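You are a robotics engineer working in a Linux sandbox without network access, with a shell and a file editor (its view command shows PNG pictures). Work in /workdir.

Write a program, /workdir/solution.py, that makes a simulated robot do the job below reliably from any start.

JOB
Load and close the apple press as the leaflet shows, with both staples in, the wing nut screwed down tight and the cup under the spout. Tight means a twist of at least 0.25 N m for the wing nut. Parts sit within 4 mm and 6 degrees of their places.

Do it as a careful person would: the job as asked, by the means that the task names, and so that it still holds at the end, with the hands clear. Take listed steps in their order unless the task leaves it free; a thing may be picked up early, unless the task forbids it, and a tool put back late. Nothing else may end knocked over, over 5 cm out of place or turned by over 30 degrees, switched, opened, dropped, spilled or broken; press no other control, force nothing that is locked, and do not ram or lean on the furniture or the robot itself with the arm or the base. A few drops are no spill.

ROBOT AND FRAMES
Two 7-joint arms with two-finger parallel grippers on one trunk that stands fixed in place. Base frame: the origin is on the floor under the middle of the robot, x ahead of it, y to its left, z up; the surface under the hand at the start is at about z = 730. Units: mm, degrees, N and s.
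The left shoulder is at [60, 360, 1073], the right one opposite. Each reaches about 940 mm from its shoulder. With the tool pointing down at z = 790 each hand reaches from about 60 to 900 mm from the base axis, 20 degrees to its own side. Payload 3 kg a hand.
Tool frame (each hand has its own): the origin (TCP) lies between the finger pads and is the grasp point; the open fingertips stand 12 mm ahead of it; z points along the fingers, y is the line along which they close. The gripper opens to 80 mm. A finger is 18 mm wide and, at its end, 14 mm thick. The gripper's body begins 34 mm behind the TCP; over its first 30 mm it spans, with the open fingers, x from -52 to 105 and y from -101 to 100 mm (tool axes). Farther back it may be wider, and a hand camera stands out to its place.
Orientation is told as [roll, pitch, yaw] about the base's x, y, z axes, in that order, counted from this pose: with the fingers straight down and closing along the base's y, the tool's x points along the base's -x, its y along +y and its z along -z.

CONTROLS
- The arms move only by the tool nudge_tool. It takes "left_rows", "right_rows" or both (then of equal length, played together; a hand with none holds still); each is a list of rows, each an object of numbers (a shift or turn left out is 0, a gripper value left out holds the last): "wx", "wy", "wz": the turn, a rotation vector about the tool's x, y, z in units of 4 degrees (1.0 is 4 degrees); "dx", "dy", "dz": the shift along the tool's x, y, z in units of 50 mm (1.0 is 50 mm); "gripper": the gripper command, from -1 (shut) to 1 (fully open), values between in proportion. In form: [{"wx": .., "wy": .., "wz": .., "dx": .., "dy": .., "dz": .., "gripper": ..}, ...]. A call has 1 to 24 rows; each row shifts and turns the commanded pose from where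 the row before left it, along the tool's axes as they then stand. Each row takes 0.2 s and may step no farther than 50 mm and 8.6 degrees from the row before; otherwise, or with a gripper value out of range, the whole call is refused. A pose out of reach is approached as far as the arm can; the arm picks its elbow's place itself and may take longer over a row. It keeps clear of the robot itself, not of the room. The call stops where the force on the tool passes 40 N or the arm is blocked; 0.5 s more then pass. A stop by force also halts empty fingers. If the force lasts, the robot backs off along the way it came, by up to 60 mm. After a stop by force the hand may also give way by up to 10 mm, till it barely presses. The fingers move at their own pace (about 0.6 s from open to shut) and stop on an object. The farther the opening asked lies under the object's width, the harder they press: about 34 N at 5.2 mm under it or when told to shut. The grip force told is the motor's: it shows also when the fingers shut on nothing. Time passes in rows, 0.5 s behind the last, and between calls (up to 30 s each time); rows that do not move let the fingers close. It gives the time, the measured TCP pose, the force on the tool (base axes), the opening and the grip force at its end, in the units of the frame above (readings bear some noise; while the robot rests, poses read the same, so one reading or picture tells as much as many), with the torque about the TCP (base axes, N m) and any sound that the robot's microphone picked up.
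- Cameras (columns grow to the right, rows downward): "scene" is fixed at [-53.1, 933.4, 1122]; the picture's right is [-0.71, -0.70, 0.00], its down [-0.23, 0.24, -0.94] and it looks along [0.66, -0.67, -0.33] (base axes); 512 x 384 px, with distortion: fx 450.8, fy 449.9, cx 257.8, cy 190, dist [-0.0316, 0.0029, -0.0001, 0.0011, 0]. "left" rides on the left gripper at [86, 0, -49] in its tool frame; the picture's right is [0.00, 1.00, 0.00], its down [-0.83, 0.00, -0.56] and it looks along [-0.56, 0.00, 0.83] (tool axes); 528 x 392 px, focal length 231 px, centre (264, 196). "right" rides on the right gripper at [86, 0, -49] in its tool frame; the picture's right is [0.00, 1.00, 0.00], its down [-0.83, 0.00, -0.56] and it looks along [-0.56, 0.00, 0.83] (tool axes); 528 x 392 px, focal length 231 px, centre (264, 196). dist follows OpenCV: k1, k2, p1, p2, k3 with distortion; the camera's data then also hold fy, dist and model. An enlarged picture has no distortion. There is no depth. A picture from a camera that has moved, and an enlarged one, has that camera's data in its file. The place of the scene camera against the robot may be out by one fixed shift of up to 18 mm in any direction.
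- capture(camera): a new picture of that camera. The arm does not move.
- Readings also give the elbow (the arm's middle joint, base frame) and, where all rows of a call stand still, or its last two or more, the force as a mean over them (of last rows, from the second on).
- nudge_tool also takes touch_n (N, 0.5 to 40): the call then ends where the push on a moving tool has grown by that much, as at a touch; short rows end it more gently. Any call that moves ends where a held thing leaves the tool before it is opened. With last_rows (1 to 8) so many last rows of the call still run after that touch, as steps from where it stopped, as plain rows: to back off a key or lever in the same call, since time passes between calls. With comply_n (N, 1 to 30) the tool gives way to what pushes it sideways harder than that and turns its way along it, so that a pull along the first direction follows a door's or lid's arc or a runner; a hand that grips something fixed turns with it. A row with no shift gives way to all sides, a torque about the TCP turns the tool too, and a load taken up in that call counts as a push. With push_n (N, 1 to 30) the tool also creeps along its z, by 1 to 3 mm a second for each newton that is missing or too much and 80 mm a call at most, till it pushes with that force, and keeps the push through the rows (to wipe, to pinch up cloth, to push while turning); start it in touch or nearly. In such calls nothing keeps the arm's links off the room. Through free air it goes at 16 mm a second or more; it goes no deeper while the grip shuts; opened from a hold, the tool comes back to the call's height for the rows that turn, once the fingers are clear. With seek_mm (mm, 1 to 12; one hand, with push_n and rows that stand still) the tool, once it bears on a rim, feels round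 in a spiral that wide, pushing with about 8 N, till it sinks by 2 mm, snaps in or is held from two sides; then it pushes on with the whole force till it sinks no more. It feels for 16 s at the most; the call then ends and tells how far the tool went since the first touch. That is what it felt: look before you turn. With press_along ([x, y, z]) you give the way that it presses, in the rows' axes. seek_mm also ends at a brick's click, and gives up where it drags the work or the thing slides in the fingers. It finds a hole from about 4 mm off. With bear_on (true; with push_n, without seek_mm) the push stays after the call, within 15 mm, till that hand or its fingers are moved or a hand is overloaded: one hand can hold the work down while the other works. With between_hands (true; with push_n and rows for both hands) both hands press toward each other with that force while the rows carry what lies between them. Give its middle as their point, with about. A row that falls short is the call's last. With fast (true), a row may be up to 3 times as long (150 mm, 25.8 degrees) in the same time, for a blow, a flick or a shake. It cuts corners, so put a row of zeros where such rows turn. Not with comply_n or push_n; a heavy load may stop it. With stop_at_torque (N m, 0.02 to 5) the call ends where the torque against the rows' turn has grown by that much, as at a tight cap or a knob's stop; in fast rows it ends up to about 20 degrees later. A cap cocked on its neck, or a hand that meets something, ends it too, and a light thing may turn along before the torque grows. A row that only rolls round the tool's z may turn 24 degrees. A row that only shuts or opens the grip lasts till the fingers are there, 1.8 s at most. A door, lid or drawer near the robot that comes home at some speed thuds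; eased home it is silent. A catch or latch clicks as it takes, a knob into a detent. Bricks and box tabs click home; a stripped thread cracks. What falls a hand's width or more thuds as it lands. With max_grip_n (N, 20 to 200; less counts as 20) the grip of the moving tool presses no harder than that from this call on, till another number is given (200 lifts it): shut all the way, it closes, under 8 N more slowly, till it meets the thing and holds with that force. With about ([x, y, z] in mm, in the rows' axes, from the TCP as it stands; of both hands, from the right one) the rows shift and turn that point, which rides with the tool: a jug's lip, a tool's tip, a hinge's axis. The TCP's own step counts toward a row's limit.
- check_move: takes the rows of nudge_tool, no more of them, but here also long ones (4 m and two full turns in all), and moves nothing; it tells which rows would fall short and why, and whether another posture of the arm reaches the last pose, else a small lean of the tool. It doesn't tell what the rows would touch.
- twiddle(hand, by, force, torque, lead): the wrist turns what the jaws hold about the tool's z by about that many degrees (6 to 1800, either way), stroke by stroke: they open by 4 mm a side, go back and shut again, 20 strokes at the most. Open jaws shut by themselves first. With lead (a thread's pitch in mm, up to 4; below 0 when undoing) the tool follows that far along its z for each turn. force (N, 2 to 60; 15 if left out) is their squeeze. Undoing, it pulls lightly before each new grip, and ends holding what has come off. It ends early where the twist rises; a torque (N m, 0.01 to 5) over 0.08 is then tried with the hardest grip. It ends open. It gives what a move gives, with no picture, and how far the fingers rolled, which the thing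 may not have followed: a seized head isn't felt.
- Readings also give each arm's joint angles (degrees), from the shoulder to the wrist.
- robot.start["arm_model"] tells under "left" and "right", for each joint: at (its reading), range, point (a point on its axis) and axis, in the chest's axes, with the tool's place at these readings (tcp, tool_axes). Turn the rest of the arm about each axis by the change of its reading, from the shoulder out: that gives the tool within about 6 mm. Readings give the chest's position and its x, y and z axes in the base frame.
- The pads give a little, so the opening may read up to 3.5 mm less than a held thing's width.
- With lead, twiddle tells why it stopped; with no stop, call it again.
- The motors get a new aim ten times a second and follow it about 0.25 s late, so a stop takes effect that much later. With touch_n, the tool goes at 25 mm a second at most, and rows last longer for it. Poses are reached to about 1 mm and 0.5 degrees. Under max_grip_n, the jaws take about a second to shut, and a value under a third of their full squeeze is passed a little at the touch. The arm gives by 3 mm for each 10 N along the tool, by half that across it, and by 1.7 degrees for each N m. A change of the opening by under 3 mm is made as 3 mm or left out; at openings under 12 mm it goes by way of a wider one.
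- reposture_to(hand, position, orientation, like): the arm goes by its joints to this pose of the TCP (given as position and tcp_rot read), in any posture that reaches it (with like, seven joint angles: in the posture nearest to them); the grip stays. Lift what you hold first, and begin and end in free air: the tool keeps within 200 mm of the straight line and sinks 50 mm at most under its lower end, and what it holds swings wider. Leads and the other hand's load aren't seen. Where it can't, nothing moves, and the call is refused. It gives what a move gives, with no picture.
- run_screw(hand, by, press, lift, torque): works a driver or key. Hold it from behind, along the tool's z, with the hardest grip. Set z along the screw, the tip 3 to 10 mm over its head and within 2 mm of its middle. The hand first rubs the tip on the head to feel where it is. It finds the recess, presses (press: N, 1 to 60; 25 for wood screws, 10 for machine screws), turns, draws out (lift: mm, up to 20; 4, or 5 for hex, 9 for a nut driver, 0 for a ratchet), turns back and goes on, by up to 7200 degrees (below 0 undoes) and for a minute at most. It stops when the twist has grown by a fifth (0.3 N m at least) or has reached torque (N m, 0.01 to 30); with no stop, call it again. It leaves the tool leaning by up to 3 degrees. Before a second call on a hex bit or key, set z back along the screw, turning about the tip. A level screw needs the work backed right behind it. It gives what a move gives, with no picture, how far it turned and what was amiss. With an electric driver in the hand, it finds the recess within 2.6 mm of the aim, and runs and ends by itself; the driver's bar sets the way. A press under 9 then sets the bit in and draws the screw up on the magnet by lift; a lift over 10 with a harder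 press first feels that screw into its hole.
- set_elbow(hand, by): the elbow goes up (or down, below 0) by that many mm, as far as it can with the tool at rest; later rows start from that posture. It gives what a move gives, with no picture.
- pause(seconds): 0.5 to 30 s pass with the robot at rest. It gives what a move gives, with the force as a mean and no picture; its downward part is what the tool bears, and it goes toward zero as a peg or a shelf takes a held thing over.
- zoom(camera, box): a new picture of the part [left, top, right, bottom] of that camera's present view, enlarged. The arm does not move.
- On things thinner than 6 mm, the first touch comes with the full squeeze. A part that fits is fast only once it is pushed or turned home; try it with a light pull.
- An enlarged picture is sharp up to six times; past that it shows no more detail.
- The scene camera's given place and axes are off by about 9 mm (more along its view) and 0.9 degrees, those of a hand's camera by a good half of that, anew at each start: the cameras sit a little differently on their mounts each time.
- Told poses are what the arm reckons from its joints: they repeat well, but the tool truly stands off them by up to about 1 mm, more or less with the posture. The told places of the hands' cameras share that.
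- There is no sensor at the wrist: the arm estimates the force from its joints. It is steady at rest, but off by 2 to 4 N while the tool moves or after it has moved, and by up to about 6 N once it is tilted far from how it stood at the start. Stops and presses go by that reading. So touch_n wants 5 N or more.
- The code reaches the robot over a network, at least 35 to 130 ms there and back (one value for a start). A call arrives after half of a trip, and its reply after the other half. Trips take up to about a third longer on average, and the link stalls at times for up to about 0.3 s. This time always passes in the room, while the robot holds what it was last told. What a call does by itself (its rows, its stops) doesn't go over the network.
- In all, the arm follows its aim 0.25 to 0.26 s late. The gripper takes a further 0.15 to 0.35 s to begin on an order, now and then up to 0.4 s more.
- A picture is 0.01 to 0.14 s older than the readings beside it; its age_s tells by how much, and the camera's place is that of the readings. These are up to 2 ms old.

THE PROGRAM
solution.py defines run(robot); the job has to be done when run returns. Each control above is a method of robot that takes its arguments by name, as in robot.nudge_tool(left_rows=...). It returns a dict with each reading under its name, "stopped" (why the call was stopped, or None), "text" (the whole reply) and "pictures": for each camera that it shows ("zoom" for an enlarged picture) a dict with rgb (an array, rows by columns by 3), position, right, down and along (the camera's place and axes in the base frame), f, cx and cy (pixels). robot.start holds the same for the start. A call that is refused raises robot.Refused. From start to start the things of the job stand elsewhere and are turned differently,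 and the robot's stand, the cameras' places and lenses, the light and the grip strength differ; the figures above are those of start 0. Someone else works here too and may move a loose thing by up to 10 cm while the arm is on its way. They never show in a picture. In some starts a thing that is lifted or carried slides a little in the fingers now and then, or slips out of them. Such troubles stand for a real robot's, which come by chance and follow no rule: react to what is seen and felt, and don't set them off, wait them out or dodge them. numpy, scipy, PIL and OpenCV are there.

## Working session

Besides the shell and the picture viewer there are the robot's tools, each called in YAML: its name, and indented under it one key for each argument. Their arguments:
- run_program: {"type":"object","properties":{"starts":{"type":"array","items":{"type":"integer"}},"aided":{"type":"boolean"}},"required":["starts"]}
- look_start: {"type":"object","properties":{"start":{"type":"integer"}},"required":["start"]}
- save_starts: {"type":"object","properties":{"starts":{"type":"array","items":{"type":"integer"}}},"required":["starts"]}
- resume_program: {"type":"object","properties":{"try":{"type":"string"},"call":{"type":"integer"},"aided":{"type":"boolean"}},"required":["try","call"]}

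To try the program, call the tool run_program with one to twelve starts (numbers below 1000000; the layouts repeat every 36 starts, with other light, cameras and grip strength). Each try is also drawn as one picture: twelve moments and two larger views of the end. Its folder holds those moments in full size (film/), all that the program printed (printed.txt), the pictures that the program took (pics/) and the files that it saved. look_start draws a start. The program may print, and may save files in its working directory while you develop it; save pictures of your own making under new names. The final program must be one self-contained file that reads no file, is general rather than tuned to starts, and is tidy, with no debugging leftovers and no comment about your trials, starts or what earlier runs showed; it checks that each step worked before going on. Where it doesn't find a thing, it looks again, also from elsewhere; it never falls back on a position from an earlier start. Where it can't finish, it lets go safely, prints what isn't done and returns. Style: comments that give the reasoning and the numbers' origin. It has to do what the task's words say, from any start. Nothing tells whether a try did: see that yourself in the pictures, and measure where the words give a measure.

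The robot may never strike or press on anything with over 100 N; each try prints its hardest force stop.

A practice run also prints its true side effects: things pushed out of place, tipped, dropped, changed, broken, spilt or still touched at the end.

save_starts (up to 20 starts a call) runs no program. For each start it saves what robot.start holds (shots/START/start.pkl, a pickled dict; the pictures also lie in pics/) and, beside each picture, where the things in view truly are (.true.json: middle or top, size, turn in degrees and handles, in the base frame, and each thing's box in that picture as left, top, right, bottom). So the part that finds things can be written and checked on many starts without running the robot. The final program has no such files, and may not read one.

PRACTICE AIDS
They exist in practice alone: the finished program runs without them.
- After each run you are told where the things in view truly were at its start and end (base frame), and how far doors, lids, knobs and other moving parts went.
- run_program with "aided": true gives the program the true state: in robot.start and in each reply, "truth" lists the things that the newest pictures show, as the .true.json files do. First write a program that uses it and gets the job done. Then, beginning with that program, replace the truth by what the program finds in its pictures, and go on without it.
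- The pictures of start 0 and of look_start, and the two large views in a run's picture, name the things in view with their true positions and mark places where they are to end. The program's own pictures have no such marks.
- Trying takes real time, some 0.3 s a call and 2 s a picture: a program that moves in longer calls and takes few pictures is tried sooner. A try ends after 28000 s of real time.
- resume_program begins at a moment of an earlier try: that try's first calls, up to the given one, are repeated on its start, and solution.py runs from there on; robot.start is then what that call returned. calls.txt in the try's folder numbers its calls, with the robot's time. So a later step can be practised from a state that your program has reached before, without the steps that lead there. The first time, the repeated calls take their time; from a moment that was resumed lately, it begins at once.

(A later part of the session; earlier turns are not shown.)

```bash
cd /workdir; cat dev/src/10_geometry.py dev/src/20_parts.py
```

```text
"""Loads and closes the apple press with two arms, guided by the hand cameras.

The parts are found in a survey of the table and measured by fitting solid models to
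the edges in the pictures. A planner picks hand and grip for each part; the screw
stands high above most places, so the hand mostly has to lean. A part that no grip
takes straight to its place is put down on a free spot first. Each part is looked at
before the grip, in the hand, and in its place. Units: mm, degrees, N.
"""
import itertools
from collections import Counter
from dataclasses import dataclass, replace
from functools import cache, cached_property

import cv2
import numpy as np
from numpy.linalg import inv, norm
from scipy.ndimage import maximum_filter1d
from scipy.spatial import ConvexHull, cKDTree
from scipy.spatial.transform import Rotation

HANDS = ("left", "right")
TABLE = 730.0  # height of the table, from the task


class Trouble(Exception):
    """A step did not work. The text tells what was seen or felt; thing is what to take another look at."""

    def __init__(self, text, thing=None):
        super().__init__(text)
        self.thing = thing


class Lost(Trouble):
    """A thing has to be looked for anew."""

    def __init__(self, thing, how="is no longer where it was"):
        super().__init__(f"the {thing.kind.name} {how}", thing)


def besides(things, *left_out):
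    return [thing for thing in things if thing not in left_out]


# ---------------------------------------------------------------- frames and solids

def rot(vector):
    return Rotation.from_rotvec(vector, degrees=True).as_matrix()


def rotvec(matrix):
    return Rotation.from_matrix(matrix).as_rotvec(degrees=True)


def frame(position=(0, 0, 0), axes=np.eye(3)):
    pose = np.eye(4)
    pose[:3, :3], pose[:3, 3] = axes, position
    return pose


def upright(x, y, z, yaw):
    return frame((x, y, z), rot([0, 0, yaw]))


def twist(step):
    """The frame for three shifts and three turns."""
    return frame(step[:3], rot(step[3:6]))


def apply(pose, points):
    return np.asarray(points, float) @ pose[:3, :3].T + pose[:3, 3]


def shifted(pose, x=0.0, y=0.0, z=0.0):
    return frame((x, y, z)) @ pose


def at_height(pose, z):
    return shifted(pose, z=z - pose[2, 3])


def yaw_of(pose):
    return np.degrees(np.arctan2(pose[1, 0] - pose[0, 1], pose[0, 0] + pose[1, 1]))


def tilt_of(pose):
    return np.degrees(np.arccos(np.clip(pose[2, 2], -1, 1)))


def wrap(angle, period=360.0):
    return (angle + period / 2) % period - period / 2


def between(start, end, share):
    turn = rot(share * rotvec(end[:3, :3] @ start[:3, :3].T))
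    return frame(start[:3, 3] + share * (end[:3, 3] - start[:3, 3]), turn @ start[:3, :3])


def apart(first, second):
    """Distance and angle between two frames."""
    return norm(first[:3, 3] - second[:3, 3]), norm(rotvec(first[:3, :3].T @ second[:3, :3]))


def box(x0, x1, y0, y1, z0, z1):
    return np.array(list(itertools.product((x0, x1), (y0, y1), (z0, z1))), float)


def arc(radius, z, first, last, count, x=0.0, y=0.0):
    angle = np.radians(np.linspace(first, last, count))
    return np.c_[x + radius * np.cos(angle), y + radius * np.sin(angle), np.full(count, float(z))]


def circle(radius, z, x=0.0, y=0.0, count=36):
    return arc(radius, z, 0, 360 - 360 / count, count, x, y)


def lathe(profile, x=0.0, y=0.0, count=36):
    return np.vstack([circle(radius, z, x, y, count) for radius, z in profile])


def segment(radius, chord, z, count=19):
    """The outline of the part of a disc that lies beyond y = chord."""
    first = np.degrees(np.arcsin(chord / radius))
    return arc(radius, z, first, 180 - first, count)


class Solid:
    """The convex hull of some points; a plain one hides things but shows no edges."""

    def __init__(self, points, plain=False):
        hull = ConvexHull(points)
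        faces = hull.equations
        self.corners = hull.points[hull.vertices]
        self.triangles = hull.points[hull.simplices]
        self.planes = faces[np.unique(np.round(faces, 4), axis=0, return_index=True)[1]]
        self.middle = self.corners.mean(0)
        self.radius = norm(self.corners - self.middle, axis=1).max()
        edges = [[*hull.points[np.delete(hull.simplices[i], k)], faces[i, :3], faces[j, :3]]
                 for i in range(len(faces)) for k, j in enumerate(hull.neighbors[i])
                 if j > i and faces[i, :3] @ faces[j, :3] < 0.99999 and not plain]
        self.edges = np.array(edges).reshape(-1, 4, 3)  # two ends, two face normals

    def surface(self, gap):
        """Points all over the solid, about gap apart."""
        points = []
        for a, b, c in self.triangles:
            count = int(np.ceil(max(norm(a - b), norm(b - c), norm(c - a)) / gap)) * 2
            i, j = np.tril_indices(count + 1)
            points.append(a + np.outer(i, b - a) / count + np.outer(j, c - b) / count)
        points = np.vstack([self.corners] + points)
        keep = np.unique(np.round(points / gap), axis=0, return_index=True)[1]
        return points[np.union1d(keep, np.arange(len(self.corners)))]


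class Shape:
    """Convex solids, and closed lines drawn on their level faces (holes, rims, the cup's ring)."""

    def __init__(self, solids, lines=()):
        self.solids = solids
        self.corners = np.vstack([solid.corners for solid in solids])
        self.middle = (self.corners.min(0) + self.corners.max(0)) / 2
        self.radius = norm(self.corners - self.middle, axis=1).max()
        drawn = [np.stack([line, np.roll(line, 1, 0), 0 * line + [0, 0, 1], 0 * line], 1) for line in lines]
        self.edges = np.vstack([solid.edges for solid in solids] + drawn)

    def surface(self, gap):
        return np.vstack([solid.surface(gap) for solid in self.solids])

    def reach(self, eye, rays, swell):
        """How far each ray from the eye gets before it meets the shape, grown by swell."""
        reach = np.full(len(rays), np.inf)
        for solid in self.solids:
            middle = solid.middle - eye
            near = np.flatnonzero(middle @ middle - (rays @ middle) ** 2 < (solid.radius + 5) ** 2)
            if len(near):
                slope = rays[near] @ solid.planes[:, :3].T + 1e-12
                cuts = (swell - solid.planes[:, :3] @ eye - solid.planes[:, 3]) / slope
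                enters = np.where(slope < 0, cuts, 0).max(1)
                leaves = np.where(slope > 0, cuts, np.inf).min(1)
                reach[near] = np.minimum(reach[near], np.where(enters < leaves, enters, np.inf))
        return reach

    def outline(self, eye, gap):
        """Points on the silhouette and the creases in sight, with their directions.

        They are gap radians apart as seen from the eye, or more where that gives over 600.
        """
        a, b, first, second = self.edges.transpose(1, 0, 2)
        front, back = ((eye - a) * first).sum(1) > 0, ((eye - a) * second).sum(1) > 0
        shown = (front != back) | (front & ((first * second).sum(1) < 0.5))
        a, b = a[shown], b[shown]
        length = norm(np.cross(a - eye, b - eye), axis=1) / (((a + b) / 2 - eye) ** 2).sum(1)
        ends = np.cumsum(length)
        along = np.arange(gap / 2, ends[-1], max(gap, ends[-1] / 600))
        k = np.searchsorted(ends, along)
        points = b[k] - (b - a)[k] * ((ends[k] - along) / length[k])[:, None]
        distance = norm(points - eye, axis=1)
        seen = self.reach(eye, (points - eye) / distance[:, None], -0.15) > distance - 0.4
        return points[seen], ((b - a) / norm(b - a, axis=1)[:, None])[k[seen]]

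    def holds(self, points, swell):
        """Which points lie in the shape, grown by swell."""
        return np.any([(points @ solid.planes[:, :3].T + solid.planes[:, 3]).max(-1) < swell
                       for solid in self.solids], 0)

# ---------------------------------------------------------------- the parts
# Sizes are measured in enlarged pictures of the parts. Each frame lies on the part's
# foot; for half-round parts in the middle of the full circle, the part towards +y.
# The stand's frame lies on the table under the screw, x towards the spout.

BASE_TOP, TRAY_FLOOR, DISC_TOP, SCREW_TOP = 18.0, 76.0, 80.0, 248.0
BAG_HEIGHT, BASKET_HEIGHT, LUG_TOP = 74.0, 88.0, 74.0
BOARD_THICKNESS, BLOCK_HEIGHT, PLATE_HEIGHT = 12.0, 22.0, 20.0
STAVE_PITCH, HOLE_X, HOLE_Y, RING_X = 16.15, 95.0, 12.0, 146.4
PRONG, HOLDER_TOP, HOLDER_SEAT = 30.0, 34.0, 31.0


def stand_shape():
    return Shape([Solid(box(-109.2, 189.4, -109.4, 109.4, 0, BASE_TOP - 0.6)),
                  Solid(lathe([(103, 72), (103, 89.8)], count=48)),
                  Solid(box(102, 129, -12, 12, 70.4, 89.8)),
                  Solid(lathe([(7.9, DISC_TOP), (7.9, SCREW_TOP - 2.5), (6, SCREW_TOP - 0.5)], count=20))],
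                 [circle(28.2, BASE_TOP, RING_X), circle(31.3, BASE_TOP, RING_X), circle(98.9, 90, count=48)])


def bag_shape():
    profile = [(67, 17, 0), (71, 15, 6), (71.6, 14.8, 20), (71.4, 15, 66), (68.3, 16.1, 71), (65, 17.2, 73.3),
               (60, 21, BAG_HEIGHT)]
    return Shape([Solid(np.vstack([segment(*ring) for ring in profile]))])


def basket_shape():
    staves = [Solid(apply(upright(0, 0, 0, 90 + k * STAVE_PITCH), box(75.3, 83, -8.6, 8.6, 0, BASKET_HEIGHT - 0.2)))
              for k in range(-5, 6)]
    lugs = [Solid(box(83, 103.8, 4.1, 19.7, 58, LUG_TOP) * [side, 1, 1]) for side in (1, -1)]
    return Shape(staves + lugs, [circle(3.5, LUG_TOP + 0.2, side * HOLE_X, HOLE_Y, 16) for side in (1, -1)])


def staple_shape():
    prongs = [Solid(lathe([(1.1, 0), (2.4, 5), (2.4, PRONG + 1)], y=side * 11.6, count=12)) for side in (1, -1)]
    return Shape(prongs + [Solid(box(-3.5, 3.5, -15.6, 15.6, PRONG + 0.9, PRONG + 6)),
                           Solid(box(-1.9, 1.9, -10.7, 10.7, PRONG + 6, PRONG + 30))])


def holder_shape():
    return Shape([Solid(box(-18, 18, -55, 55, 0, HOLDER_TOP - 0.5)), Solid(box(-28, 28, -60, 60, 0, 2.5))])


def board_shape():
    plank = np.vstack([segment(73.8, 2.2, z) for z in (0, BOARD_THICKNESS - 0.4)])
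    return Shape([Solid(plank), Solid(box(-19.6, 19.6, 34.4, 48.5, BOARD_THICKNESS - 0.4, 27.2))])


def block_shape():
    return Shape([Solid(box(-11.7, 11.7, -49.5, 49.5, 0, BLOCK_HEIGHT - 0.4))])


def plate_shape():
    return Shape([Solid(lathe([(44.1, 0), (44.1, 5.6)])), Solid(lathe([(17, 5.6), (17, PLATE_HEIGHT)]))],
                 [circle(8.8, PLATE_HEIGHT + 0.2)])


def nut_shape():
    wings = [Solid(lathe([(radius, side * a), (radius, side * b)], count=16)[:, [2, 0, 1]] + [0, 0, 18])
             for side in (1, -1) for radius, a, b in ((5.6, 17, 45), (8.4, 45, 58))]
    return Shape([Solid(lathe([(18, 0), (18, 30)]))] + wings, [circle(8, 30.2)])


def cup_shape():
    return Shape([Solid(lathe([(22.9, 0), (27.1, 44.5)]))], [circle(23.9, 44.7)])


def leaflet_shape():
    # An A3 card that leans back on a prop; x runs along its lower edge, y backwards.
    return Shape([Solid(np.vstack([box(-211, 211, -88, -86, 0, 0), box(-211, 211, 58, 60, 258, 258)])),
                  Solid(np.vstack([box(-200, 200, -80, 88, 0, 0), box(-200, 200, 56, 57, 248, 248)]), plain=True)])


# ---------------------------------------------------------------- the gripper and its grips

DOWN = np.diag([-1.0, 1.0, -1.0])  # the tool's axes at roll = pitch = yaw = 0
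CAMERA = frame((86, 0, -49), Rotation.from_matrix([[0, -0.827, -0.562], [1, 0, 0], [0, -0.562, 0.827]]).as_matrix())
SIGHT = rot([0, -24, 0])[:, 2]  # the middle of what the camera sees past the fingers

# Tool frame; from the task's figures and from pictures taken by the other hand.
# A finger's y counts from its pad.
FINGER = Shape([Solid(box(-8.6, 8.6, 0, 9.5, -6, 9.6)), Solid(box(-8.6, 8.6, 9.6, 14.5, -6, 9.6)),
                Solid(np.vstack([box(-8.6, 8.6, 8.4, 15.9, -6, -6), box(-11, 11, 17.5, 25, -23.4, -23.4)])),
                Solid(box(-11, 11, 12.5, 25, -40, -23.4), plain=True)])
HOUSING = Shape([Solid(np.vstack([box(-19, 19, -102, 101, -35, -35), box(-25, 25, -104, 101, -112, -112)])),
                 Solid(box(-52, -28, -17, 17, -77, -40)),
                 Solid(box(74, 108, -14, 14, -70, -33)),
                 Solid(np.vstack([box(74, 80, -5, 5, -68, -56), box(22, 28, -5, 5, -108, -96)])),
                 Solid(lathe([(46, -105), (46, -260)], count=12)),
                 Solid(box(-40, 40, -90, -40, -152, -108))])
FINGER_POINTS = np.vstack([FINGER.surface(4), Solid(box(-9, 9, 0, 14, 9, 12)).surface(4)])  # it touches 12 mm ahead
HOUSING_POINTS = HOUSING.surface(9)


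def finger_points(opening):
    one = FINGER_POINTS + [0, opening / 2, 0]
    return np.vstack([one, one * [1, -1, 1]])


def in_hand(points, opening, swell):
    """Which points, in the tool's frame, lie in the gripper, grown by swell."""
    folded = np.c_[points[:, 0], np.abs(points[:, 1]) - opening / 2, points[:, 2]]
    return HOUSING.holds(points, swell) | FINGER.holds(folded, swell)


def tool_axes(heading, lean, roll=0.0):
    """The hand leans towards the heading, the camera on its upper side; below 0 away from it."""
    return rot([0, 0, heading]) @ rot([roll, 0, 0]) @ rot([0, lean, 0]) @ DOWN


class Grip:
    """A way to hold a part: the tool's frame in the part's. Low cost means a surer hold.

    A grip that is rolled or skewed against the part's faces, which may themselves slant, gets
    to more places. The part then turns to lie flat on the pads (seated), so such a grip is not exact.
    """

    def __init__(self, x, y, tip, heading, lean, width, cost=0.0, roll=0.0, skew=0.0, exact=True, slant=0.0):
        # tip is the height of the fingers' lowest corner: 12 mm ahead of the TCP, 9 mm aside.
        depth = 12 * np.cos(np.radians(lean)) + 9 * abs(np.sin(np.radians(lean)))
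        self.tool = frame((x, y, tip + depth), tool_axes(heading + skew, lean, slant + roll))
        self.seated = frame((x, y, tip + depth), tool_axes(heading, lean, slant))
        self.width, self.lean, self.roll, self.skew, self.rest = width, lean, roll, skew, None
        self.span = width / np.cos(np.radians(skew)) + 18 * np.tan(np.radians([abs(skew), abs(roll)])).sum()
        self.exact = exact and not roll and not skew
        self.cost = cost + abs(lean) / 60 + abs(roll) / 8 + abs(skew) / 18

    def swung(self, pose):
        """Where a skewed grip turns the part to while the jaws shut."""
        middle = apply(pose, self.tool[:3, 3])
        return frame(middle, rot([0, 0, self.skew])) @ frame(-middle) @ pose


def bag_grips():
    # Across the bag. At the press the inner finger has to pass the screw, hence off the middle.
    for x, heading, lean in itertools.product((0, 26, -26), (0, 180), (0, 15, -15, 25, -25, 35, 45)):
        back = np.sqrt(72 ** 2 - max(abs(x) - 9, 0) ** 2)
        yield Grip(x, (15 + back) / 2, 46 + max(lean - 30, 0) / 4, heading, lean, back - 15, abs(x) / 40)
    # At the edge of the reach also nearer to an end, where the two faces are askew anyway.
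    for x, heading, lean in itertools.product((0, 26, -26, 44, -44), (0, 180), (0, -30, 30, 45)):
        back, wedge = np.sqrt(72 ** 2 - x ** 2), np.degrees(np.arcsin(x / 72)) / 2
        for roll, skew in itertools.product((0, 12, -12, 22, -22), (0, 15, -15, 30, -30)):
            yield Grip(x, (15 + back) / 2, 54, heading, lean, back - 14, abs(x) / 25, roll, skew - wedge, exact=False)


def basket_grips():
    # On the top of one stave; the middle ones carry the half in balance. At the press
    # only 10 mm of it stand above the bag, so the shallow grip is for taking it from there.
    for k, flip, lean in itertools.product(range(-4, 5), (0, 180), (0, -25, 25, 45, 52)):
        x, y, _ = apply(upright(0, 0, 0, k * STAVE_PITCH), [0, 79.2, 0])
        for depth, cost in ((15, 0), (8.5, 2)):
            yield Grip(x, y, BASKET_HEIGHT - depth, k * STAVE_PITCH + flip, lean, 9, cost + 0.15 * k * k)


def staple_grips():
    # By the tab's narrow sides the gripper's long body passes beside the screw.
    # The more the hand leans, the less of the prongs its camera sees.
    for (x, tip), heading, lean in itertools.product(((2, 11), (-2, 11), (0, 16)), (0, 180), (0, -15, -30, 20, 40)):
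        yield Grip(x, 0, PRONG + tip, heading, lean, 22, max(lean, 0) / 40 + (tip - 11) / 20)
    for heading, lean in itertools.product((90, -90), (0, -25, 25, 45)):
        yield Grip(0, 0, PRONG + 11, heading, lean, 5, 1.0)


def board_grips():
    # By the handle, lengthwise or across.
    for flip, lean in itertools.product((0, 180), (0, -20, 20, -35, 35, 45)):
        yield Grip(0, 41.4, BOARD_THICKNESS + 2, 90 + flip, lean, 39.5)
        for x in (0, 10, -10):
            yield Grip(x, 41.4, BOARD_THICKNESS + 2, flip, lean, 14.5, 0.2 + abs(x) / 40)


def block_grips():
    for y, heading, lean in itertools.product((0, 14, -14, 26, -26), (90, -90), (0, -20, 20, -35, 35, 45)):
        yield Grip(0, y, 3, heading, lean, 24, abs(y) / 40)
    # Next to the press or the leaflet, the gripper's long body has to turn or tilt away.
    for y, heading, lean, side in itertools.product((0, 32, -32), (90, -90), (0, -35, 35), (1, -1)):
        for roll, skew in ((0, 30), (0, 45), (15, 0), (15, 30), (-15, 30)):
            yield Grip(0, y, 13 if roll else 3, heading, lean, 24, abs(y) / 40, side * roll, side * skew)


def plate_grips():
    for heading, lean in itertools.product(range(0, 360, 30), (0, -20, 20, 35)):
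        yield Grip(0, 0, 7.5, heading, lean, 34)


def nut_grips():
    # By the hub; the wings pass out between the fingers up to 40 degrees askew.
    for flip, askew, tip in itertools.product((0, 180), (0, 20, -20, 40, -40), (9, 18)):
        for lean, roll in ((0, 0), (-25, 0), (25, 0), (0, 15), (0, -15)):
            yield Grip(0, 0, tip, flip + askew, lean, 36, abs(askew) / 50 + (tip - 9) / 20, roll, exact=not lean)


def cup_grips():
    # A high grip, a little off the middle, keeps the hand clearer of the spout.
    for heading in range(0, 360, 15):
        for lean in (0, -15, -28, -40, 20, 40, 58):
            yield Grip(0, 0, 19, heading, lean, 52.5)
        for lean in (0, -10, -21):
            yield Grip(*rot([0, 0, heading])[:2, 0] * -5, 33, heading, lean, 53.5, 0.6)


def pinches(spots, tip, heading, width, slant=0.0, cost=0.0):
    """Grips on a part that has tipped over, at spots which leave room for the other hand."""
    return [Grip(x, y, tip, heading + flip, lean, width, cost, roll, skew, slant=slant * np.cos(np.radians(flip)))
            for (x, y), flip, lean in itertools.product(spots, (0, 180), (0, -20, 20, 40))
            for roll, skew in ((0, 0), (0, 25), (0, -25), (0, 45), (0, -45), (18, 0), (-18, 0))]


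class Rest:
    """A way for a part to lie on something level; turn takes it there from upright.

    period is the turn about the vertical after which it looks the same, 0 if it is round, and
    levels are the heights at which its section is telling. The grips are given as it lies.
    """

    def __init__(self, shape, turn, period, levels, grips=()):
        axes = rot(turn)
        self.frame = frame((0, 0, -(shape.corners @ axes[2]).min()), axes)
        self.centred = shifted(self.frame, *-(axes @ shape.middle)[:2])
        self.period, self.yaws, self.levels = period, range(0, period or 10, 10), levels
        self.choices = list(itertools.product(HANDS, grips := list(grips)))
        for grip in grips:
            grip.tool, grip.seated, grip.rest = inv(self.frame) @ grip.tool, inv(self.frame) @ grip.seated, self

    def at(self, x, y, z, yaw):
        """The part's frame when it lies like this, its middle over a point."""
        return upright(x, y, z, yaw) @ self.centred

    def tilt(self, pose):
        return tilt_of(pose @ inv(self.frame))


class Kind:
    """A sort of part. tint is its colour against the table's (see tints_of); its first rest is upright."""

    def __init__(self, name, shape, count, tint, upright_rest, *other_rests):
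        self.name, self.shape, self.count, self.tint = name, shape, count, tint
        self.upright = Rest(shape, (0, 0, 0), *upright_rest)
        self.rests = [self.upright] + [Rest(shape, *rest) for rest in other_rests]
        self.points = shape.surface(9)
        self.core = np.vstack([0.6 * solid.surface(9) + 0.4 * solid.middle for solid in shape.solids])


FINGERTIP = Kind("finger", FINGER, 2, None, (360, ()))
GRIPPER = Kind("gripper", HOUSING, 2, None, (360, ()))
STAND = Kind("stand", stand_shape(), 1, (1.1, 0.18), (360, (17, 86)))
LEAFLET = Kind("leaflet", leaflet_shape(), 1, None, (360, (2,)))
LEAFLET.upright.yaws = range(-120, -55, 5)  # it faces its reader
HOLDER = Kind("staple holder", holder_shape(), 1, (0.23, 0.38), (180, (33,)))
BAG = Kind("bag", bag_shape(), 2, (0.12, 0.26), (360, (25, 62), bag_grips()),
           ((90, 0, 0), 360, (20,), pinches([(30, -37), (-30, -37)], 18, 0, BAG_HEIGHT)),
           ((-90, 0, 0), 360, (54,), pinches([(30, 37), (-30, 37)], 27, 0, BAG_HEIGHT)))
BASKET = Kind("basket half", basket_shape(), 2, (0.25, 0.25), (360, (40, 86), basket_grips()),
              ((-90, 0, 0), 360, (6, 72), pinches([(79, 25)], 64, 90, 10, 9) + pinches([(-79, 25)], 64, 90, 10, -9)),
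              ((90, 0, 0), 360, (10, 74)),
              ((0, 180, 0), 360, (40, 86), [grip for grip in basket_grips() if grip.cost < 1.1 and abs(grip.lean) < 50]))
STAPLE = Kind("staple", staple_shape(), 2, (0.25, 0.6), (180, (PRONG + 3,), staple_grips()),
              ((0, 90, 0), 360, (5,), pinches([(PRONG - 1, 0)], 1, 0, 31) + pinches([(14, 0)], 1, 0, 28, cost=1)
               + pinches([(PRONG + 20, 0)], 1, 0, 22, cost=1)))
BOARD = Kind("board", board_shape(), 2, (0.15, 0.29), (360, (11,), board_grips()),
             ((154, 0, 0), 360, (22,), pinches([(0, -37)], 13, 0, 72, -13)))
BLOCK = Kind("block", block_shape(), 4, (0.25, 0.15), (180, (21,), block_grips()),
             ((0, 90, 0), 180, (23,), pinches([(11, 34), (11, -34)], 4, 90, BLOCK_HEIGHT)))
PLATE = Kind("thrust plate", plate_shape(), 1, (-0.55, 0.13), (0, (5,), plate_grips()), ((180, 0, 0), 0, (19,)))
NUT = Kind("wing nut", nut_shape(), 1, (0.9, 0.08), (180, (18,), nut_grips()),
           ((90, 0, 0), 360, (18,), pinches([(33, -18), (-33, -18)], 7, 0, 11) + pinches([(50, -18), (-50, -18)], 7, 0, 17)
            + pinches([(0, -15)], 7, 0, 30) + pinches([(0, -1)], 7, 90, 36, cost=1)),
           ((180, 0, 0), 180, (12,), pinches([(33, 0), (-33, 0)], 2, 0, 11) + pinches([(0, 0)], 9, 0, 36)))
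CUP = Kind("cup", cup_shape(), 1, (-0.02, -0.07), (0, (43,), cup_grips()),
           ((0, 84.6, 0), 360, (25,), pinches([(13, 0)], 14, 0, 49)),
           ((0, 180, 0), 0, (43,), [grip for heading in (0, 60, 120) for grip in pinches([(0, 0)], 27, heading, 48)]))


class Thing:
    """A part and where it is believed to be; place is set once it sits on the press."""

    def __init__(self, kind, pose):
        self.kind, self.pose, self.place, self.detours = kind, pose, None, 0

    def middle(self):
        return apply(self.pose, self.kind.shape.middle)

    @property
    def rest(self):
        return min(self.kind.rests, key=lambda rest: rest.tilt(self.pose))

    def slack(self, shift):
        """The spread (see Body) if it may be off by about this much. What lies level is kept level."""
        turn, askew = min(shift, 60 * shift / self.kind.shape.radius), self.rest.tilt(self.pose) > 0.01
        return shift, shift, askew, askew, askew, turn if self.rest.period or askew else 0

    def reach(self, eye, rays):
        """How far each ray from the eye gets before it comes within 1 mm of the thing."""
        reach = np.full(len(rays), np.inf)
        near = norm(np.cross(rays, self.middle() - eye), axis=1) < self.kind.shape.radius + 1
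        if near.any():
            reach[near] = self.kind.shape.reach(apply(inv(self.pose), eye), rays[near] @ self.pose[:3, :3], 1.0)
        return reach


def fingers_at(tool, opening):
    return [Thing(FINGERTIP, tool @ upright(0, 0, 0, yaw) @ frame((0, opening / 2, 0))) for yaw in (0, 180)]


class Place:
    """Where a part goes, in the stand's frame.

    It comes in level from the offset entry, at the height rise above the place, and
    then sinks. It may stop short by fall: where the fingers find no room, or the thread begins.
    """

    def __init__(self, kind, pose, entry=(0, 0), rise=20.0, fall=0.0, period=None):
        self.kind, self.pose, self.entry, self.rise, self.fall = kind, pose, entry, rise, fall
        self.period = kind.upright.period if period is None else period

    def poses(self):
        return [self.pose @ upright(0, 0, 0, yaw) for yaw in range(0, 360, self.period or 30)]


def leaflet_steps():
    """The leaflet's steps 2 to 10; x and y are scaled off its view from above."""
    boards = DISC_TOP + BAG_HEIGHT
    lower = boards + BOARD_THICKNESS
    upper = lower + BLOCK_HEIGHT
    plate = upper + BLOCK_HEIGHT
    nut = plate + PLATE_HEIGHT
    sides = (1, -1)
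    return [[Place(BAG, upright(0, 0, DISC_TOP, 90 - 90 * s), (0, 45 * s), 25) for s in sides],
            [Place(BASKET, upright(0, 0, TRAY_FLOOR, 90 - 90 * s), (0, 60 * s), 30, fall=8) for s in sides],
            [Place(STAPLE, upright(HOLE_X * s, 0, TRAY_FLOOR + LUG_TOP - PRONG, 0), (15 * s, 0), PRONG + 8)
             for s in sides],
            [Place(BOARD, upright(0, 0, boards, 90 - 90 * s), (0, 40 * s), 42) for s in sides],
            [Place(BLOCK, upright(40 * s, 0, lower, 0), (20 * s, 0), 28) for s in sides],
            [Place(BLOCK, upright(0, 30 * s, upper, 90), (0, 25 * s), 15) for s in sides],
            [Place(PLATE, upright(0, 0, plate, 0), rise=SCREW_TOP - plate + 8)],
            [Place(NUT, upright(0, 0, nut, 0), rise=SCREW_TOP - nut + 8, fall=SCREW_TOP - nut - 6, period=0)],
            [Place(CUP, upright(RING_X, 0, BASE_TOP, 0), (16, 0), 4)]]
```

```bash
cd /workdir; cat dev/src/30_planning.py
```

```text
# ---------------------------------------------------------------- reach and room

WRIST = 207.0  # behind the TCP, from the arm's model
# Balls of 62 mm radius fill wrist and forearm: so far towards the elbow, and so far to the side of its shell.
BULK, BALLS = 62.0, np.array([(0, 0), (0, 70), (75, 70), (150, 40), (220, 0), (300, 0)])
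IMPOSSIBLE = 50.0  # the cost of a frame that the arm cannot reach


class Arm:
    """The arm's kinematics from robot.start["arm_model"], for many postures at a time."""

    def __init__(self, start, hand):
        model = start["arm_model"][hand]
        chest = frame(start["chest position"], np.array(start["chest axes"]).T)
        self.at = np.array(model["at"], float)
        self.low, self.high = np.array(model["range"], float).T
        self.low[3] = 36  # the elbow's bend at which the arm is fully stretched
        self.points = apply(chest, model["point"])
        self.axes = np.array(model["axis"]) @ chest[:3, :3].T
        self.axes /= norm(self.axes, axis=1)[:, None]
        self.tool = chest @ frame(model["tcp"], Rotation.from_matrix(np.array(model["tool_axes"]).T).as_matrix())
        self.shoulder = self.points[0]
        self.balls = BALLS * [-1, 1] * np.sign(self.axes[4] @ (self.points[5] - self.points[3]))  # the arms are mirrored
        self.columns = np.array([apply(chest, start["arm_model"][side]["point"][0])[:2] for side in HANDS])
        self.easy = np.array([0, 10, 0, 110, 0, 70, (self.low[6] + self.high[6]) / 2])

    def forward(self, joints):
        """The tool's frame, and a point and the direction of each joint's axis."""
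        turn, shift = np.tile(np.eye(3), (len(joints), 1, 1)), np.zeros((len(joints), 3))
        points, axes = [], []
        for point, axis, angle in zip(self.points, self.axes, np.radians(joints - self.at).T):
            points.append(turn @ point + shift)
            axes.append(turn @ axis)
            cross = np.cross(np.eye(3), axis)
            turn = turn @ (np.eye(3) + np.sin(angle)[:, None, None] * cross
                           + (1 - np.cos(angle))[:, None, None] * (cross @ cross))
            shift = points[-1] - turn @ point
        tool = np.tile(np.eye(4), (len(joints), 1, 1))
        tool[:, :3, :3], tool[:, :3, 3] = turn @ self.tool[:3, :3], turn @ self.tool[:3, 3] + shift
        return tool, np.stack(points, 1), np.stack(axes, 1)

    def clear(self, tools):
        """Whether hand and wrist keep off the columns, 180 mm thick, that the two arms stand on."""
        probes = np.array([[0, 100, -70], [0, -100, -70], [110, 0, -50], [0, 0, -WRIST], [0, 0, -WRIST - 70]])
        points = np.einsum("nij,kj->nki", tools[:, :2, :3], probes) + tools[:, None, :2, 3]
        return (norm(points[:, :, None] - self.columns, axis=3).min(2) > [135, 135, 135, 195, 185]).all(1)

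    def approach(self, joints, goals, rounds, relax=0.0):
        """Damped least squares towards the goals; relax eases the posture meanwhile.

        Gives the joints and what is left of the way in mm (a degree counts as 5 mm).
        """
        for left in range(rounds, -1, -1):
            tool, points, axes = self.forward(joints)
            turn = Rotation.from_matrix(goals[:, :3, :3] @ tool[:, :3, :3].transpose(0, 2, 1)).as_rotvec()
            error = np.hstack([(goals[:, :3, 3] - tool[:, :3, 3]) / 300, turn])
            if left == 0:
                return joints, np.where(self.clear(goals), 300 * norm(error, axis=1), np.inf)
            jacobian = np.concatenate([np.cross(axes, tool[:, None, :3, 3] - points) / 300, axes], 2)
            stuck = np.minimum(joints - self.low, self.high - joints) < 0.5
            pull = np.zeros_like(joints)
            if left > 3:
                near = np.clip(25 - (joints - self.low), 0, 25) - np.clip(25 - (self.high - joints), 0, 25)
                pull = relax * np.radians((self.easy - joints) * [0.1, 0.3, 1, 0, 0.15, 0.1, 0] + near)
            weighted = jacobian * np.where(stuck, 0.1, 1)[..., None]
            wanted = error - np.einsum("nji,nj->ni", jacobian, pull)
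            gram = jacobian.transpose(0, 2, 1) @ weighted + 3e-4 * np.eye(6)
            step = np.degrees(pull + (weighted @ np.linalg.solve(gram, wanted[..., None]))[..., 0])
            step *= np.minimum(1, 20 / (np.abs(step).max(1, keepdims=True) + 1e-9))
            joints = np.clip(joints + step, self.low, self.high)

    def strain(self, joints, miss, relief):
        """0 for an easy posture, more near the joints' ends or with the forearm near a thing, else infinite."""
        room = np.minimum(joints - self.low, self.high - joints)
        tight = (np.clip(1 - room / [25, 25, 25, 22, 25, 25, 25], 0, 1) ** 2).max(1)
        elbow_out = np.abs(np.sin(np.radians(joints[:, 1])) * np.sin(np.radians(joints[:, 2])))
        _, points, axes = self.forward(joints)
        gap = relief.distance(points[:, 5, None] + self.balls @ axes[:, 4:6]).min(1) - BULK
        cost = 3 * tight + 1.5 * elbow_out + (joints[:, 4] / 120) ** 2 + 3 * np.clip(1 - gap / 45, 0, 1) ** 2
        return np.where((miss < 1.5) & (room.min(1) > 1.5) & (gap > 10), cost, np.inf)

    def solve(self, goals, relief):
        """An elbow-up posture for each goal, and its strain."""
        goals = np.asarray(goals)
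        wrist = goals[:, :3, 3] - WRIST * goals[:, :3, 2] - self.shoulder
        bearing = np.degrees(np.arctan2(wrist[:, 1], wrist[:, 0]))
        heading = np.degrees(np.arctan2(-goals[:, 0, 1], goals[:, 1, 1]))
        seed = np.tile(self.easy, (len(goals), 1))
        seed[:, 0] = bearing * np.sign(self.axes[0, 2])
        seed[:, 6] += wrap((heading - bearing) * np.sign(self.axes[6, 2]) - self.easy[6])
        joints, miss = self.approach(np.clip(seed, self.low + 5, self.high - 5), goals, 30, relax=0.3)
        return joints, self.strain(joints, miss, relief)

    def follow(self, joints, paths, relief):
        """The last postures and all strains along paths of frames, moving as little as the robot's control does."""
        joints, strains = np.broadcast_to(joints, (len(paths), 7)), []
        for goals in np.asarray(paths).transpose(1, 0, 2, 3):
            joints, miss = self.approach(joints, goals, 3)
            strains.append(self.strain(joints, miss, relief))
        return joints, np.stack(strains, 1)

    def best_way(self, joints, start, path, relief, load):
        """The easiest way from start to a path that the arm then follows: its cost, its frames, the last posture."""
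        ways, costs = zip(*ways_over(relief, start, path[0], load))
        postures, strains = self.follow(joints, [way + path for way in ways], relief)
        beyond = np.isinf(strains)
        strains[beyond] = 0
        costs = costs + IMPOSSIBLE * beyond.sum(1) + strains[:, -len(path):].max(1) + 0.3 * strains.max(1)
        best = costs.argmin()
        return costs[best], ways[best], postures[best]

    def roll_room(self, joints):
        """How far the tool can still roll forwards about its z, till the last joint is 30 degrees from its end."""
        forwards = self.axes[6] @ self.tool[:3, 2] > 0
        return (self.high[6] - joints[6] if forwards else joints[6] - self.low[6]) - 30

    def gate(self, pose):
        """A frame turned like this one, within easy reach and 110 mm above the screw."""
        wrist = (pose[:3, 3] - WRIST * pose[:3, 2] - self.shoulder)[:2]
        pull = wrist * (np.clip(norm(wrist), 330, 520) / norm(wrist) - 1)
        return shifted(at_height(pose, TABLE + SCREW_TOP + 110), *pull)


class Relief:
    """The heights of all things over a grid. Grips come and go vertically, so this is all they need."""

    CELL = 2.0
    CORNER = np.array([-200.0, -1100.0])
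    SHAPE = (750, 1250)

    def __init__(self, things):
        self.heights = np.full(self.SHAPE, TABLE, np.float32)
        self.grown = {}
        for thing in things:
            for solid in thing.kind.shape.solids:
                self.add(solid, thing.pose)
        self.tree = cKDTree(np.vstack([np.zeros((0, 3))] + [apply(thing.pose, thing.kind.points) for thing in things]))

    def add(self, solid, pose):
        cells = (apply(pose, solid.corners)[:, :2] - self.CORNER) / self.CELL
        low = np.clip(np.floor(cells.min(0)).astype(int), 0, self.SHAPE)
        high = np.clip(np.ceil(cells.max(0)).astype(int) + 1, 0, self.SHAPE)
        grid = np.mgrid[low[0]:high[0], low[1]:high[1]].transpose(1, 2, 0) * self.CELL + self.CORNER
        planes = solid.planes @ inv(pose)
        level = -(grid @ planes[:, :2].T + planes[:, 3]) / (planes[:, 2] + 1e-9)
        top, bottom = level[..., planes[:, 2] >= -1e-9].min(-1), level[..., planes[:, 2] < -1e-9].max(-1)
        patch = self.heights[low[0]:high[0], low[1]:high[1]]
        np.maximum(patch, np.where(top >= bottom, top, 0), out=patch, casting="unsafe")

    def distance(self, points):
        """How far the points are from the table or the nearest thing."""
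        return np.minimum(self.tree.query(points, distance_upper_bound=2 * BULK)[0], points[..., 2] - TABLE)

    def under(self, points, margin):
        """The greatest height within margin of each point, sideways."""
        if margin not in self.grown:
            size = 2 * int(round(margin / self.CELL)) + 1
            self.grown[margin] = cv2.dilate(self.heights, cv2.getStructuringElement(cv2.MORPH_ELLIPSE, (size, size)))
        cells = np.clip(np.rint((points[..., :2] - self.CORNER) / self.CELL), 0, np.subtract(self.SHAPE, 1)).astype(int)
        return self.grown[margin][cells[..., 0], cells[..., 1]]

    def clearance(self, poses, points, margin):
        """For each pose, how high its points stay above all that is within margin of them sideways."""
        return np.array([(moved[:, 2] - self.under(moved, margin)).min() for moved in (apply(pose, points) for pose in poses)])

    def crowding(self, tool, opening):
        """0 where the hand has ample room, more where it has little, infinite where it does not fit."""
        if (self.clearance([tool], finger_points(opening), 0)[0] < 0.5
                or self.clearance([tool], HOUSING_POINTS, 2)[0] < 2):
            return np.inf
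        tight = [self.clearance([tool], finger_points(opening), 2)[0] < 0.5,
                 self.clearance([tool], HOUSING_POINTS, 6)[0] < 4,
                 self.clearance([tool], HOUSING_POINTS, 12)[0] < 4]
        return float(np.dot(tight, [1.0, 1.0, 0.4]))


# ---------------------------------------------------------------- planning a transfer

HOVER = 60.0  # the look before a grip is taken from this far above it
LIFT = 40.0  # a part is lifted straight by this much; that draws a staple out of its holder
RELEASE = 8.0  # the jaws open by this much to let go
OPENINGS = (26.0, 12.0)  # and by this much more than the part's width to take it
DETOUR = 2.5  # the cost of putting a part down on the way, on the scale of strain and crowding
AWKWARD = 6.5  # a detour is weighed once the straight transfer costs more than this
MEETING_POINTS = ((490, -60, TABLE + 180), (490, -30, TABLE + 280), (490, 0, TABLE + 380))  # both arms reach here
WAIT = 220.0  # the hands wait this far back from where they meet
# A way at best stays above the tallest loose part wherever that may stand. For more cost it
# goes as high as the screw, for the forearm's sake, or hugs the table, for the reach's.
FLOORS = ((TABLE + BASKET_HEIGHT, 0.0), (TABLE + SCREW_TOP, 0.3), (TABLE, 0.8))


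class Goal:
    """A pose for a part and the way in to it: on the table, or at a place, riding with the stand."""

    def __init__(self, pose, place=None, stand=None):
        self.own, self.place, self.stand = pose, place, stand
        self.entry, self.rise, self.fall = (place.entry, place.rise, place.fall) if place else ((0, 0), LIFT, 0.0)

    def at(self, x=0.0, y=0.0, z=0.0):
        return (self.stand.pose if self.place else np.eye(4)) @ shifted(self.own, x, y, z)

    def above(self):
        return self.at(z=self.rise)

    def outside(self):
        return self.at(*self.entry, self.rise)


class Meeting(Goal):
    """A pose in the air at which the other hand takes a part over, to carry it onward to a goal or the table."""

    def __init__(self, pose, giving, hand, grip, onward):
        super().__init__(pose)
        self.hand, self.grip, self.onward = hand, grip, onward
        self.back = -WAIT * (pose @ giving.seated)[:3, 2]

    def above(self):
        return self.at(*self.back / 2)

    def outside(self):
        return self.at(*self.back)


@dataclass
class Plan:
    """One transfer: a hand takes a thing with a grip and carries it to a goal."""

    hand: str
    thing: Thing
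    grip: Grip
    opening: float
    goal: Goal
    cost: float
    strain: float = 0.0
    joints: np.ndarray = None  # at the start of the path
    path: list = None  # of the tool, from above the grip to the release


def ways_over(relief, start, end, load):
    """Ways up, across and down again, with their costs.

    They turn either way round and keep the hand and the points of its load 16 mm clear of all things.
    """
    points = np.vstack([HOUSING_POINTS, load])
    short = yaw_of(frame(axes=end[:3, :3] @ start[:3, :3].T))
    for turn in [short] + [short - np.sign(short) * 360] * int(abs(short) > 25):
        rest = frame(end[:3, 3], rot([0, 0, -turn]) @ end[:3, :3])
        line = [between(start, rest, share) for share in np.linspace(0, 1, 49)]
        line = [frame(pose[:3, 3], rot([0, 0, k / 48 * turn]) @ pose[:3, :3]) for k, pose in enumerate(line)]
        gaps = relief.clearance(line, points, 16)
        lowest = np.array([(points @ pose[2, :3]).min() + pose[2, 3] for pose in line])
        for floor, cost in FLOORS:
            heights = np.array(line)[:, 2, 3] + np.maximum(16 - np.minimum(gaps, lowest - floor), 0)
            # Every fourth frame is kept, as high as its neighbours need; the way does not dip in between.
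            knots = np.maximum(np.array(line)[::4, 2, 3],
                               maximum_filter1d(np.where(heights > np.array(line)[:, 2, 3], heights, 0), 9)[::4])
            hump = np.minimum(np.maximum.accumulate(knots), np.maximum.accumulate(knots[::-1])[::-1])
            way = [at_height(pose, z) for pose, z in zip(line[::4], hump)]
            yield [between(start, way[0], 0.5), *way, between(way[-1], end, 0.5), end], cost + abs(turn) / 360


def load_of(kind, held, width):
    """The points of the fingers and of what they hold, in the tool's frame."""
    return np.vstack([apply(held, kind.points), finger_points(width)])


def backed(tool, distance):
    return tool @ frame((0, 0, -distance))


def hands_clash(first, first_width, second, second_width, margin):
    """Whether two hands on one part come within margin of each other, also while one opens and backs away."""
    near = HOUSING_POINTS[HOUSING_POINTS[:, 2] > -130]
    for still, still_width, moving, width in ((first, first_width, second, second_width),
                                              (second, second_width, first, first_width)):
        for back, extra in ((0, 0), (0, OPENINGS[1]), (12, OPENINGS[1]), (30, OPENINGS[1]), (60, OPENINGS[1])):
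            points = apply(inv(still) @ backed(moving, back), np.vstack([near, finger_points(width + extra)]))
            if in_hand(points, still_width, margin).any():
                return True
    return False


@cache
def go_together(giving, taking):
    return not hands_clash(giving.seated, giving.width, taking.seated, taking.width, 5.0)


class Planner:
    """Picks hand, grip and way. A choice is a pair of a hand and a grip."""

    def __init__(self, arms):
        self.arms = arms

    def choose(self, things, parts, goals, table):
        """Plans that bring one of the parts to one of the goals, or a stage towards it."""
        kind, everything = parts[0].kind, Relief(things)
        direct = self.gives(goals, kind.upright.choices, Relief(besides(things, *parts)))
        plans, stages = [], []
        for part in parts:
            relief = Relief(besides(things, part))
            takes = {(hand, grip): take for (hand, grip), take in self.takes([part.pose], part.rest.choices, everything)[0].items()
                     if not grip.skew or relief.clearance([grip.swung(part.pose)], kind.points, 4)[0] > -1}
            gives = direct if part.rest is kind.upright else self.meetings(part, direct, relief)
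            plans += self.route(self.pair(part, takes, gives), relief)
            stages.append((part, takes, gives, relief, table))
        if min((plan.cost for plan in plans), default=np.inf) > AWKWARD:
            plans += [plan for stage in stages for plan in self.via_table(*stage)]
        return plans

    def strains(self, choices, tools, relief):
        """For each choice, the worst strain among its tool frames."""
        strains = np.full(len(choices), np.inf)
        for hand, arm in self.arms.items():
            own = [i for i, choice in enumerate(choices) if choice[0] == hand]
            if own:
                _, each = arm.solve(np.concatenate([tools[i] for i in own]), relief)
                strains[own] = each.reshape(len(own), -1).max(1)
        return strains

    def takes(self, poses, choices, relief):
        """For a part at each of the poses, {choice: (opening, cost)} of the choices that fit."""
        options, tools = [], []
        for index, pose in enumerate(poses):
            fits = {grip: self.opening(pose, grip, relief) for grip in {grip: None for _, grip in choices}}
            for choice in choices:
                if fits[choice[1]]:
                    options.append((index, choice, *fits[choice[1]]))
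                    tools.append([shifted(pose @ choice[1].tool, z=z) for z in (0, HOVER)])
        found = [{} for _ in poses]
        for (index, choice, opening, cost), strain in zip(options, self.strains([o[1] for o in options], tools, relief)):
            if np.isfinite(strain):
                found[index][choice] = opening, cost + strain
        return found

    @staticmethod
    def opening(pose, grip, relief):
        """The widest opening with which the grip fits, and its cost; None if it does not fit."""
        for extra in OPENINGS:
            opening = min(80.0, grip.span + extra)
            cost = relief.crowding(pose @ grip.tool, opening)
            if np.isfinite(cost):
                return opening, grip.cost + cost + (OPENINGS[0] - extra) / 20
        return None

    def gives(self, goals, choices, relief):
        """{choice: [(goal, cost)]} of the choices that can put a part down at one of the goals."""
        options, tools = [], []
        for goal in goals:
            fits = {grip: relief.crowding(goal.at(z=goal.fall) @ grip.seated, grip.width + RELEASE)
                    for grip in {grip: None for _, grip in choices} if grip.exact or not goal.place}
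            for choice in choices:
                if np.isfinite(fits.get(choice[1], np.inf)):
                    options.append((choice, goal, fits[choice[1]]))
                    tools.append([goal.at() @ choice[1].seated, shifted(goal.outside() @ choice[1].seated, z=20)])
        found = {}
        for (choice, goal, cost), strain in zip(options, self.strains([o[0] for o in options], tools, relief)):
            if np.isfinite(strain):
                found.setdefault(choice, []).append((goal, cost + strain))
        return found

    @staticmethod
    def pair(thing, takes, gives):
        return [Plan(choice[0], thing, choice[1], opening, goal, cost + more)
                for choice, (opening, cost) in takes.items() for goal, more in gives.get(choice, [])]

    def route(self, plans, relief, tries=20):
        """Those of the cheapest plans for one thing whose whole path the arm can follow."""
        routed = []
        for hand, arm in self.arms.items():
            tried = []
            for plan in sorted((plan for plan in plans if plan.hand == hand), key=lambda plan: plan.cost)[:tries]:
                seated, goal = plan.grip.seated, plan.goal
                take = plan.thing.pose @ plan.grip.tool
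                load = load_of(plan.thing.kind, inv(seated), plan.grip.width)
                for way, cost in ways_over(relief, shifted(take, z=LIFT), goal.outside() @ seated, load):
                    path = [shifted(take, z=HOVER), take, *way, goal.above() @ seated, goal.at() @ seated]
                    tried.append(replace(plan, cost=plan.cost + cost, path=path))
            if tried:
                starts, _ = arm.solve([plan.path[0] for plan in tried], relief)
                strains = arm.follow(starts, [plan.path for plan in tried], relief)[1].max(1)
                routed += [replace(plan, joints=start, strain=strain, cost=plan.cost + strain)
                           for plan, start, strain in zip(tried, starts, strains) if np.isfinite(strain)]
        return routed

    def via_table(self, thing, takes, gives, relief, table):
        """The first legs of transfers in which the thing is put down on a free spot and taken anew."""
        if thing.rest is STAPLE.upright:
            return []
        onward = {choice: min(cost for _, cost in found) for choice, found in gives.items()}
        first = best_choices({choice: cost for choice, (_, cost) in takes.items()})
        goals, later = table_goals(thing.kind, thing.rest, relief, table), {}
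        for goal, retakes in zip(goals, self.takes([goal.at() for goal in goals], best_choices(onward), relief)):
            if retakes:
                later[goal] = DETOUR * (1 + thing.detours) + min(cost + onward[choice] for choice, (_, cost) in retakes.items())
        plans = self.pair(thing, takes, self.gives(list(later), first, relief))
        return self.route([replace(plan, cost=plan.cost + later[plan.goal]) for plan in plans], relief)

    def free_spot(self, hand, grip, thing, relief, table):
        """A goal on the table for a thing that is held already."""
        found = self.gives(table_goals(thing.kind, grip.rest, relief, table), [(hand, grip)], relief).get((hand, grip))
        if not found:
            raise Trouble(f"there is no room to put the {thing.kind.name} down", thing)
        return min(found, key=lambda option: option[1] + sum(apart(option[0].at(), thing.pose) / np.array([300, 120])))[0]

    def meetings(self, part, direct, relief):
        """Like gives, for a part that has tipped over.

        One hand cannot right it so near the table. So it hands the part over in the air, and
        the other takes it with a grip for the upright part: at best one that reaches a goal directly.
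        """
        alone = Thing(part.kind, upright(0, 0, TABLE + 200, 0))
        onward, own = {}, Relief([alone])
        for hand, grip in part.kind.upright.choices:
            if grip.exact and ((hand, grip) in direct or part.kind is not STAPLE) and self.opening(alone.pose, grip, own):
                goal, cost = min(direct.get((hand, grip), [(None, DETOUR + 3)]), key=lambda option: option[1])
                onward[hand, grip] = goal, grip.cost + cost
        ranked, options = sorted(onward, key=lambda choice: onward[choice][1]), []
        for hand, grip in (choice for choice in part.rest.choices if choice[1].exact):
            for taker in itertools.islice((other for other in ranked if other[0] != hand and go_together(grip, other[1])), 3):
                goal, cost = onward[taker]
                options += [((hand, grip), Meeting(pose, grip, *taker, goal), cost + (pose[2, 3] - TABLE) / 250)
                            for pose in meeting_poses(**{hand: grip.seated, taker[0]: taker[1].seated})]
        costs = np.array([cost for _, _, cost in options])
        for choices in ([choice for choice, _, _ in options], [(meeting.hand, meeting.grip) for _, meeting, _ in options]):
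            tools = [meeting.at() @ grip.seated for (_, meeting, _), (_, grip) in zip(options, choices)]
            costs += self.strains(choices, [[tool, backed(tool, WAIT)] for tool in tools], relief)
        found = {}
        for index in np.argsort(costs)[:np.isfinite(costs).sum()]:
            choice, meeting, _ = options[index]
            tools = (backed(meeting.at() @ grip.seated, back) for grip in (choice[1], meeting.grip) for back in (0, WAIT / 2))
            if len(found.get(choice, [])) < 2 and relief.clearance(tools, HOUSING_POINTS, 16).min() > 25:
                found.setdefault(choice, []).append((meeting, costs[index]))
        return found

    def viewpoints(self, point, relief, count=4):
        """A hand, and frames from which its camera sees the point from sides that differ."""
        tools = [frame(point, tool_axes(heading, lean)) @ frame(-CAMERA[:3, 3] - distance * SIGHT)
                 for heading, lean, distance in itertools.product(range(-180, 180, 30), (0, -18, 25), (250, 340))]
        tools = np.array(tools)[relief.clearance(tools, np.vstack([HOUSING_POINTS, finger_points(80)]), 16) > 40]
        sights, tours = tools[:, :3, :3] @ SIGHT, []
        for hand, arm in self.arms.items():
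            costs = arm.solve(tools, relief)[1] + norm(tools[:, :3, 3] - point, axis=1) / 100
            chosen, total = [], 0.0
            while len(chosen) < count and np.isfinite(costs).any():
                chosen.append(costs.argmin())
                total += costs.min()
                costs = costs + 8 * np.exp(-(norm(sights - sights[chosen[-1]], axis=1) / 0.45) ** 2)
            tours.append((total if chosen else np.inf, hand, sorted(set(chosen))))
        _, hand, chosen = min(tours)
        return hand, tools[chosen]


def meeting_poses(left, right):
    """Poses for a part at which two hands, given in its frame, come from their own sides."""
    across = Rotation.align_vectors([[0, 1, 0]], [right[:3, 2] - left[:3, 2]])[0].as_matrix()
    for spin, point in itertools.product(range(0, 360, 30), MEETING_POINTS):
        axes = rot([0, spin, 0]) @ across
        if axes[2] @ left[:3, 2] < 0.1:
            yield frame(point, axes) @ frame(-(left[:3, 3] + right[:3, 3]) / 2)


def best_choices(costs, count=6):
    """The cheapest few choices of each hand."""
    ranked = sorted(costs, key=costs.get)
    return [choice for hand in HANDS for choice in [choice for choice in ranked if choice[0] == hand][:count]]


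def table_goals(kind, rest, relief, table, count=20):
    """Goals all ways round on spots within the table's outline, spread out and with the most room."""
    free, radius = np.zeros(Relief.SHAPE, np.uint8), kind.shape.radius
    cv2.fillConvexPoly(free, np.int32((table - Relief.CORNER) / Relief.CELL)[:, ::-1].copy(), 1)
    room = np.minimum(cv2.distanceTransform(free * (relief.heights <= TABLE), cv2.DIST_L2, 5) * Relief.CELL, radius + 90)
    spots = []
    while len(spots) < count and room.max() > radius + 12:
        i, j = np.unravel_index(room.argmax(), room.shape)
        spots.append(np.array([i, j]) * Relief.CELL + Relief.CORNER)
        cv2.circle(room, (int(j), int(i)), int(110 / Relief.CELL), 0, -1)
    return [Goal(rest.at(*spot, TABLE, yaw)) for spot in spots for yaw in range(0, rest.period or 30, 30)]
```

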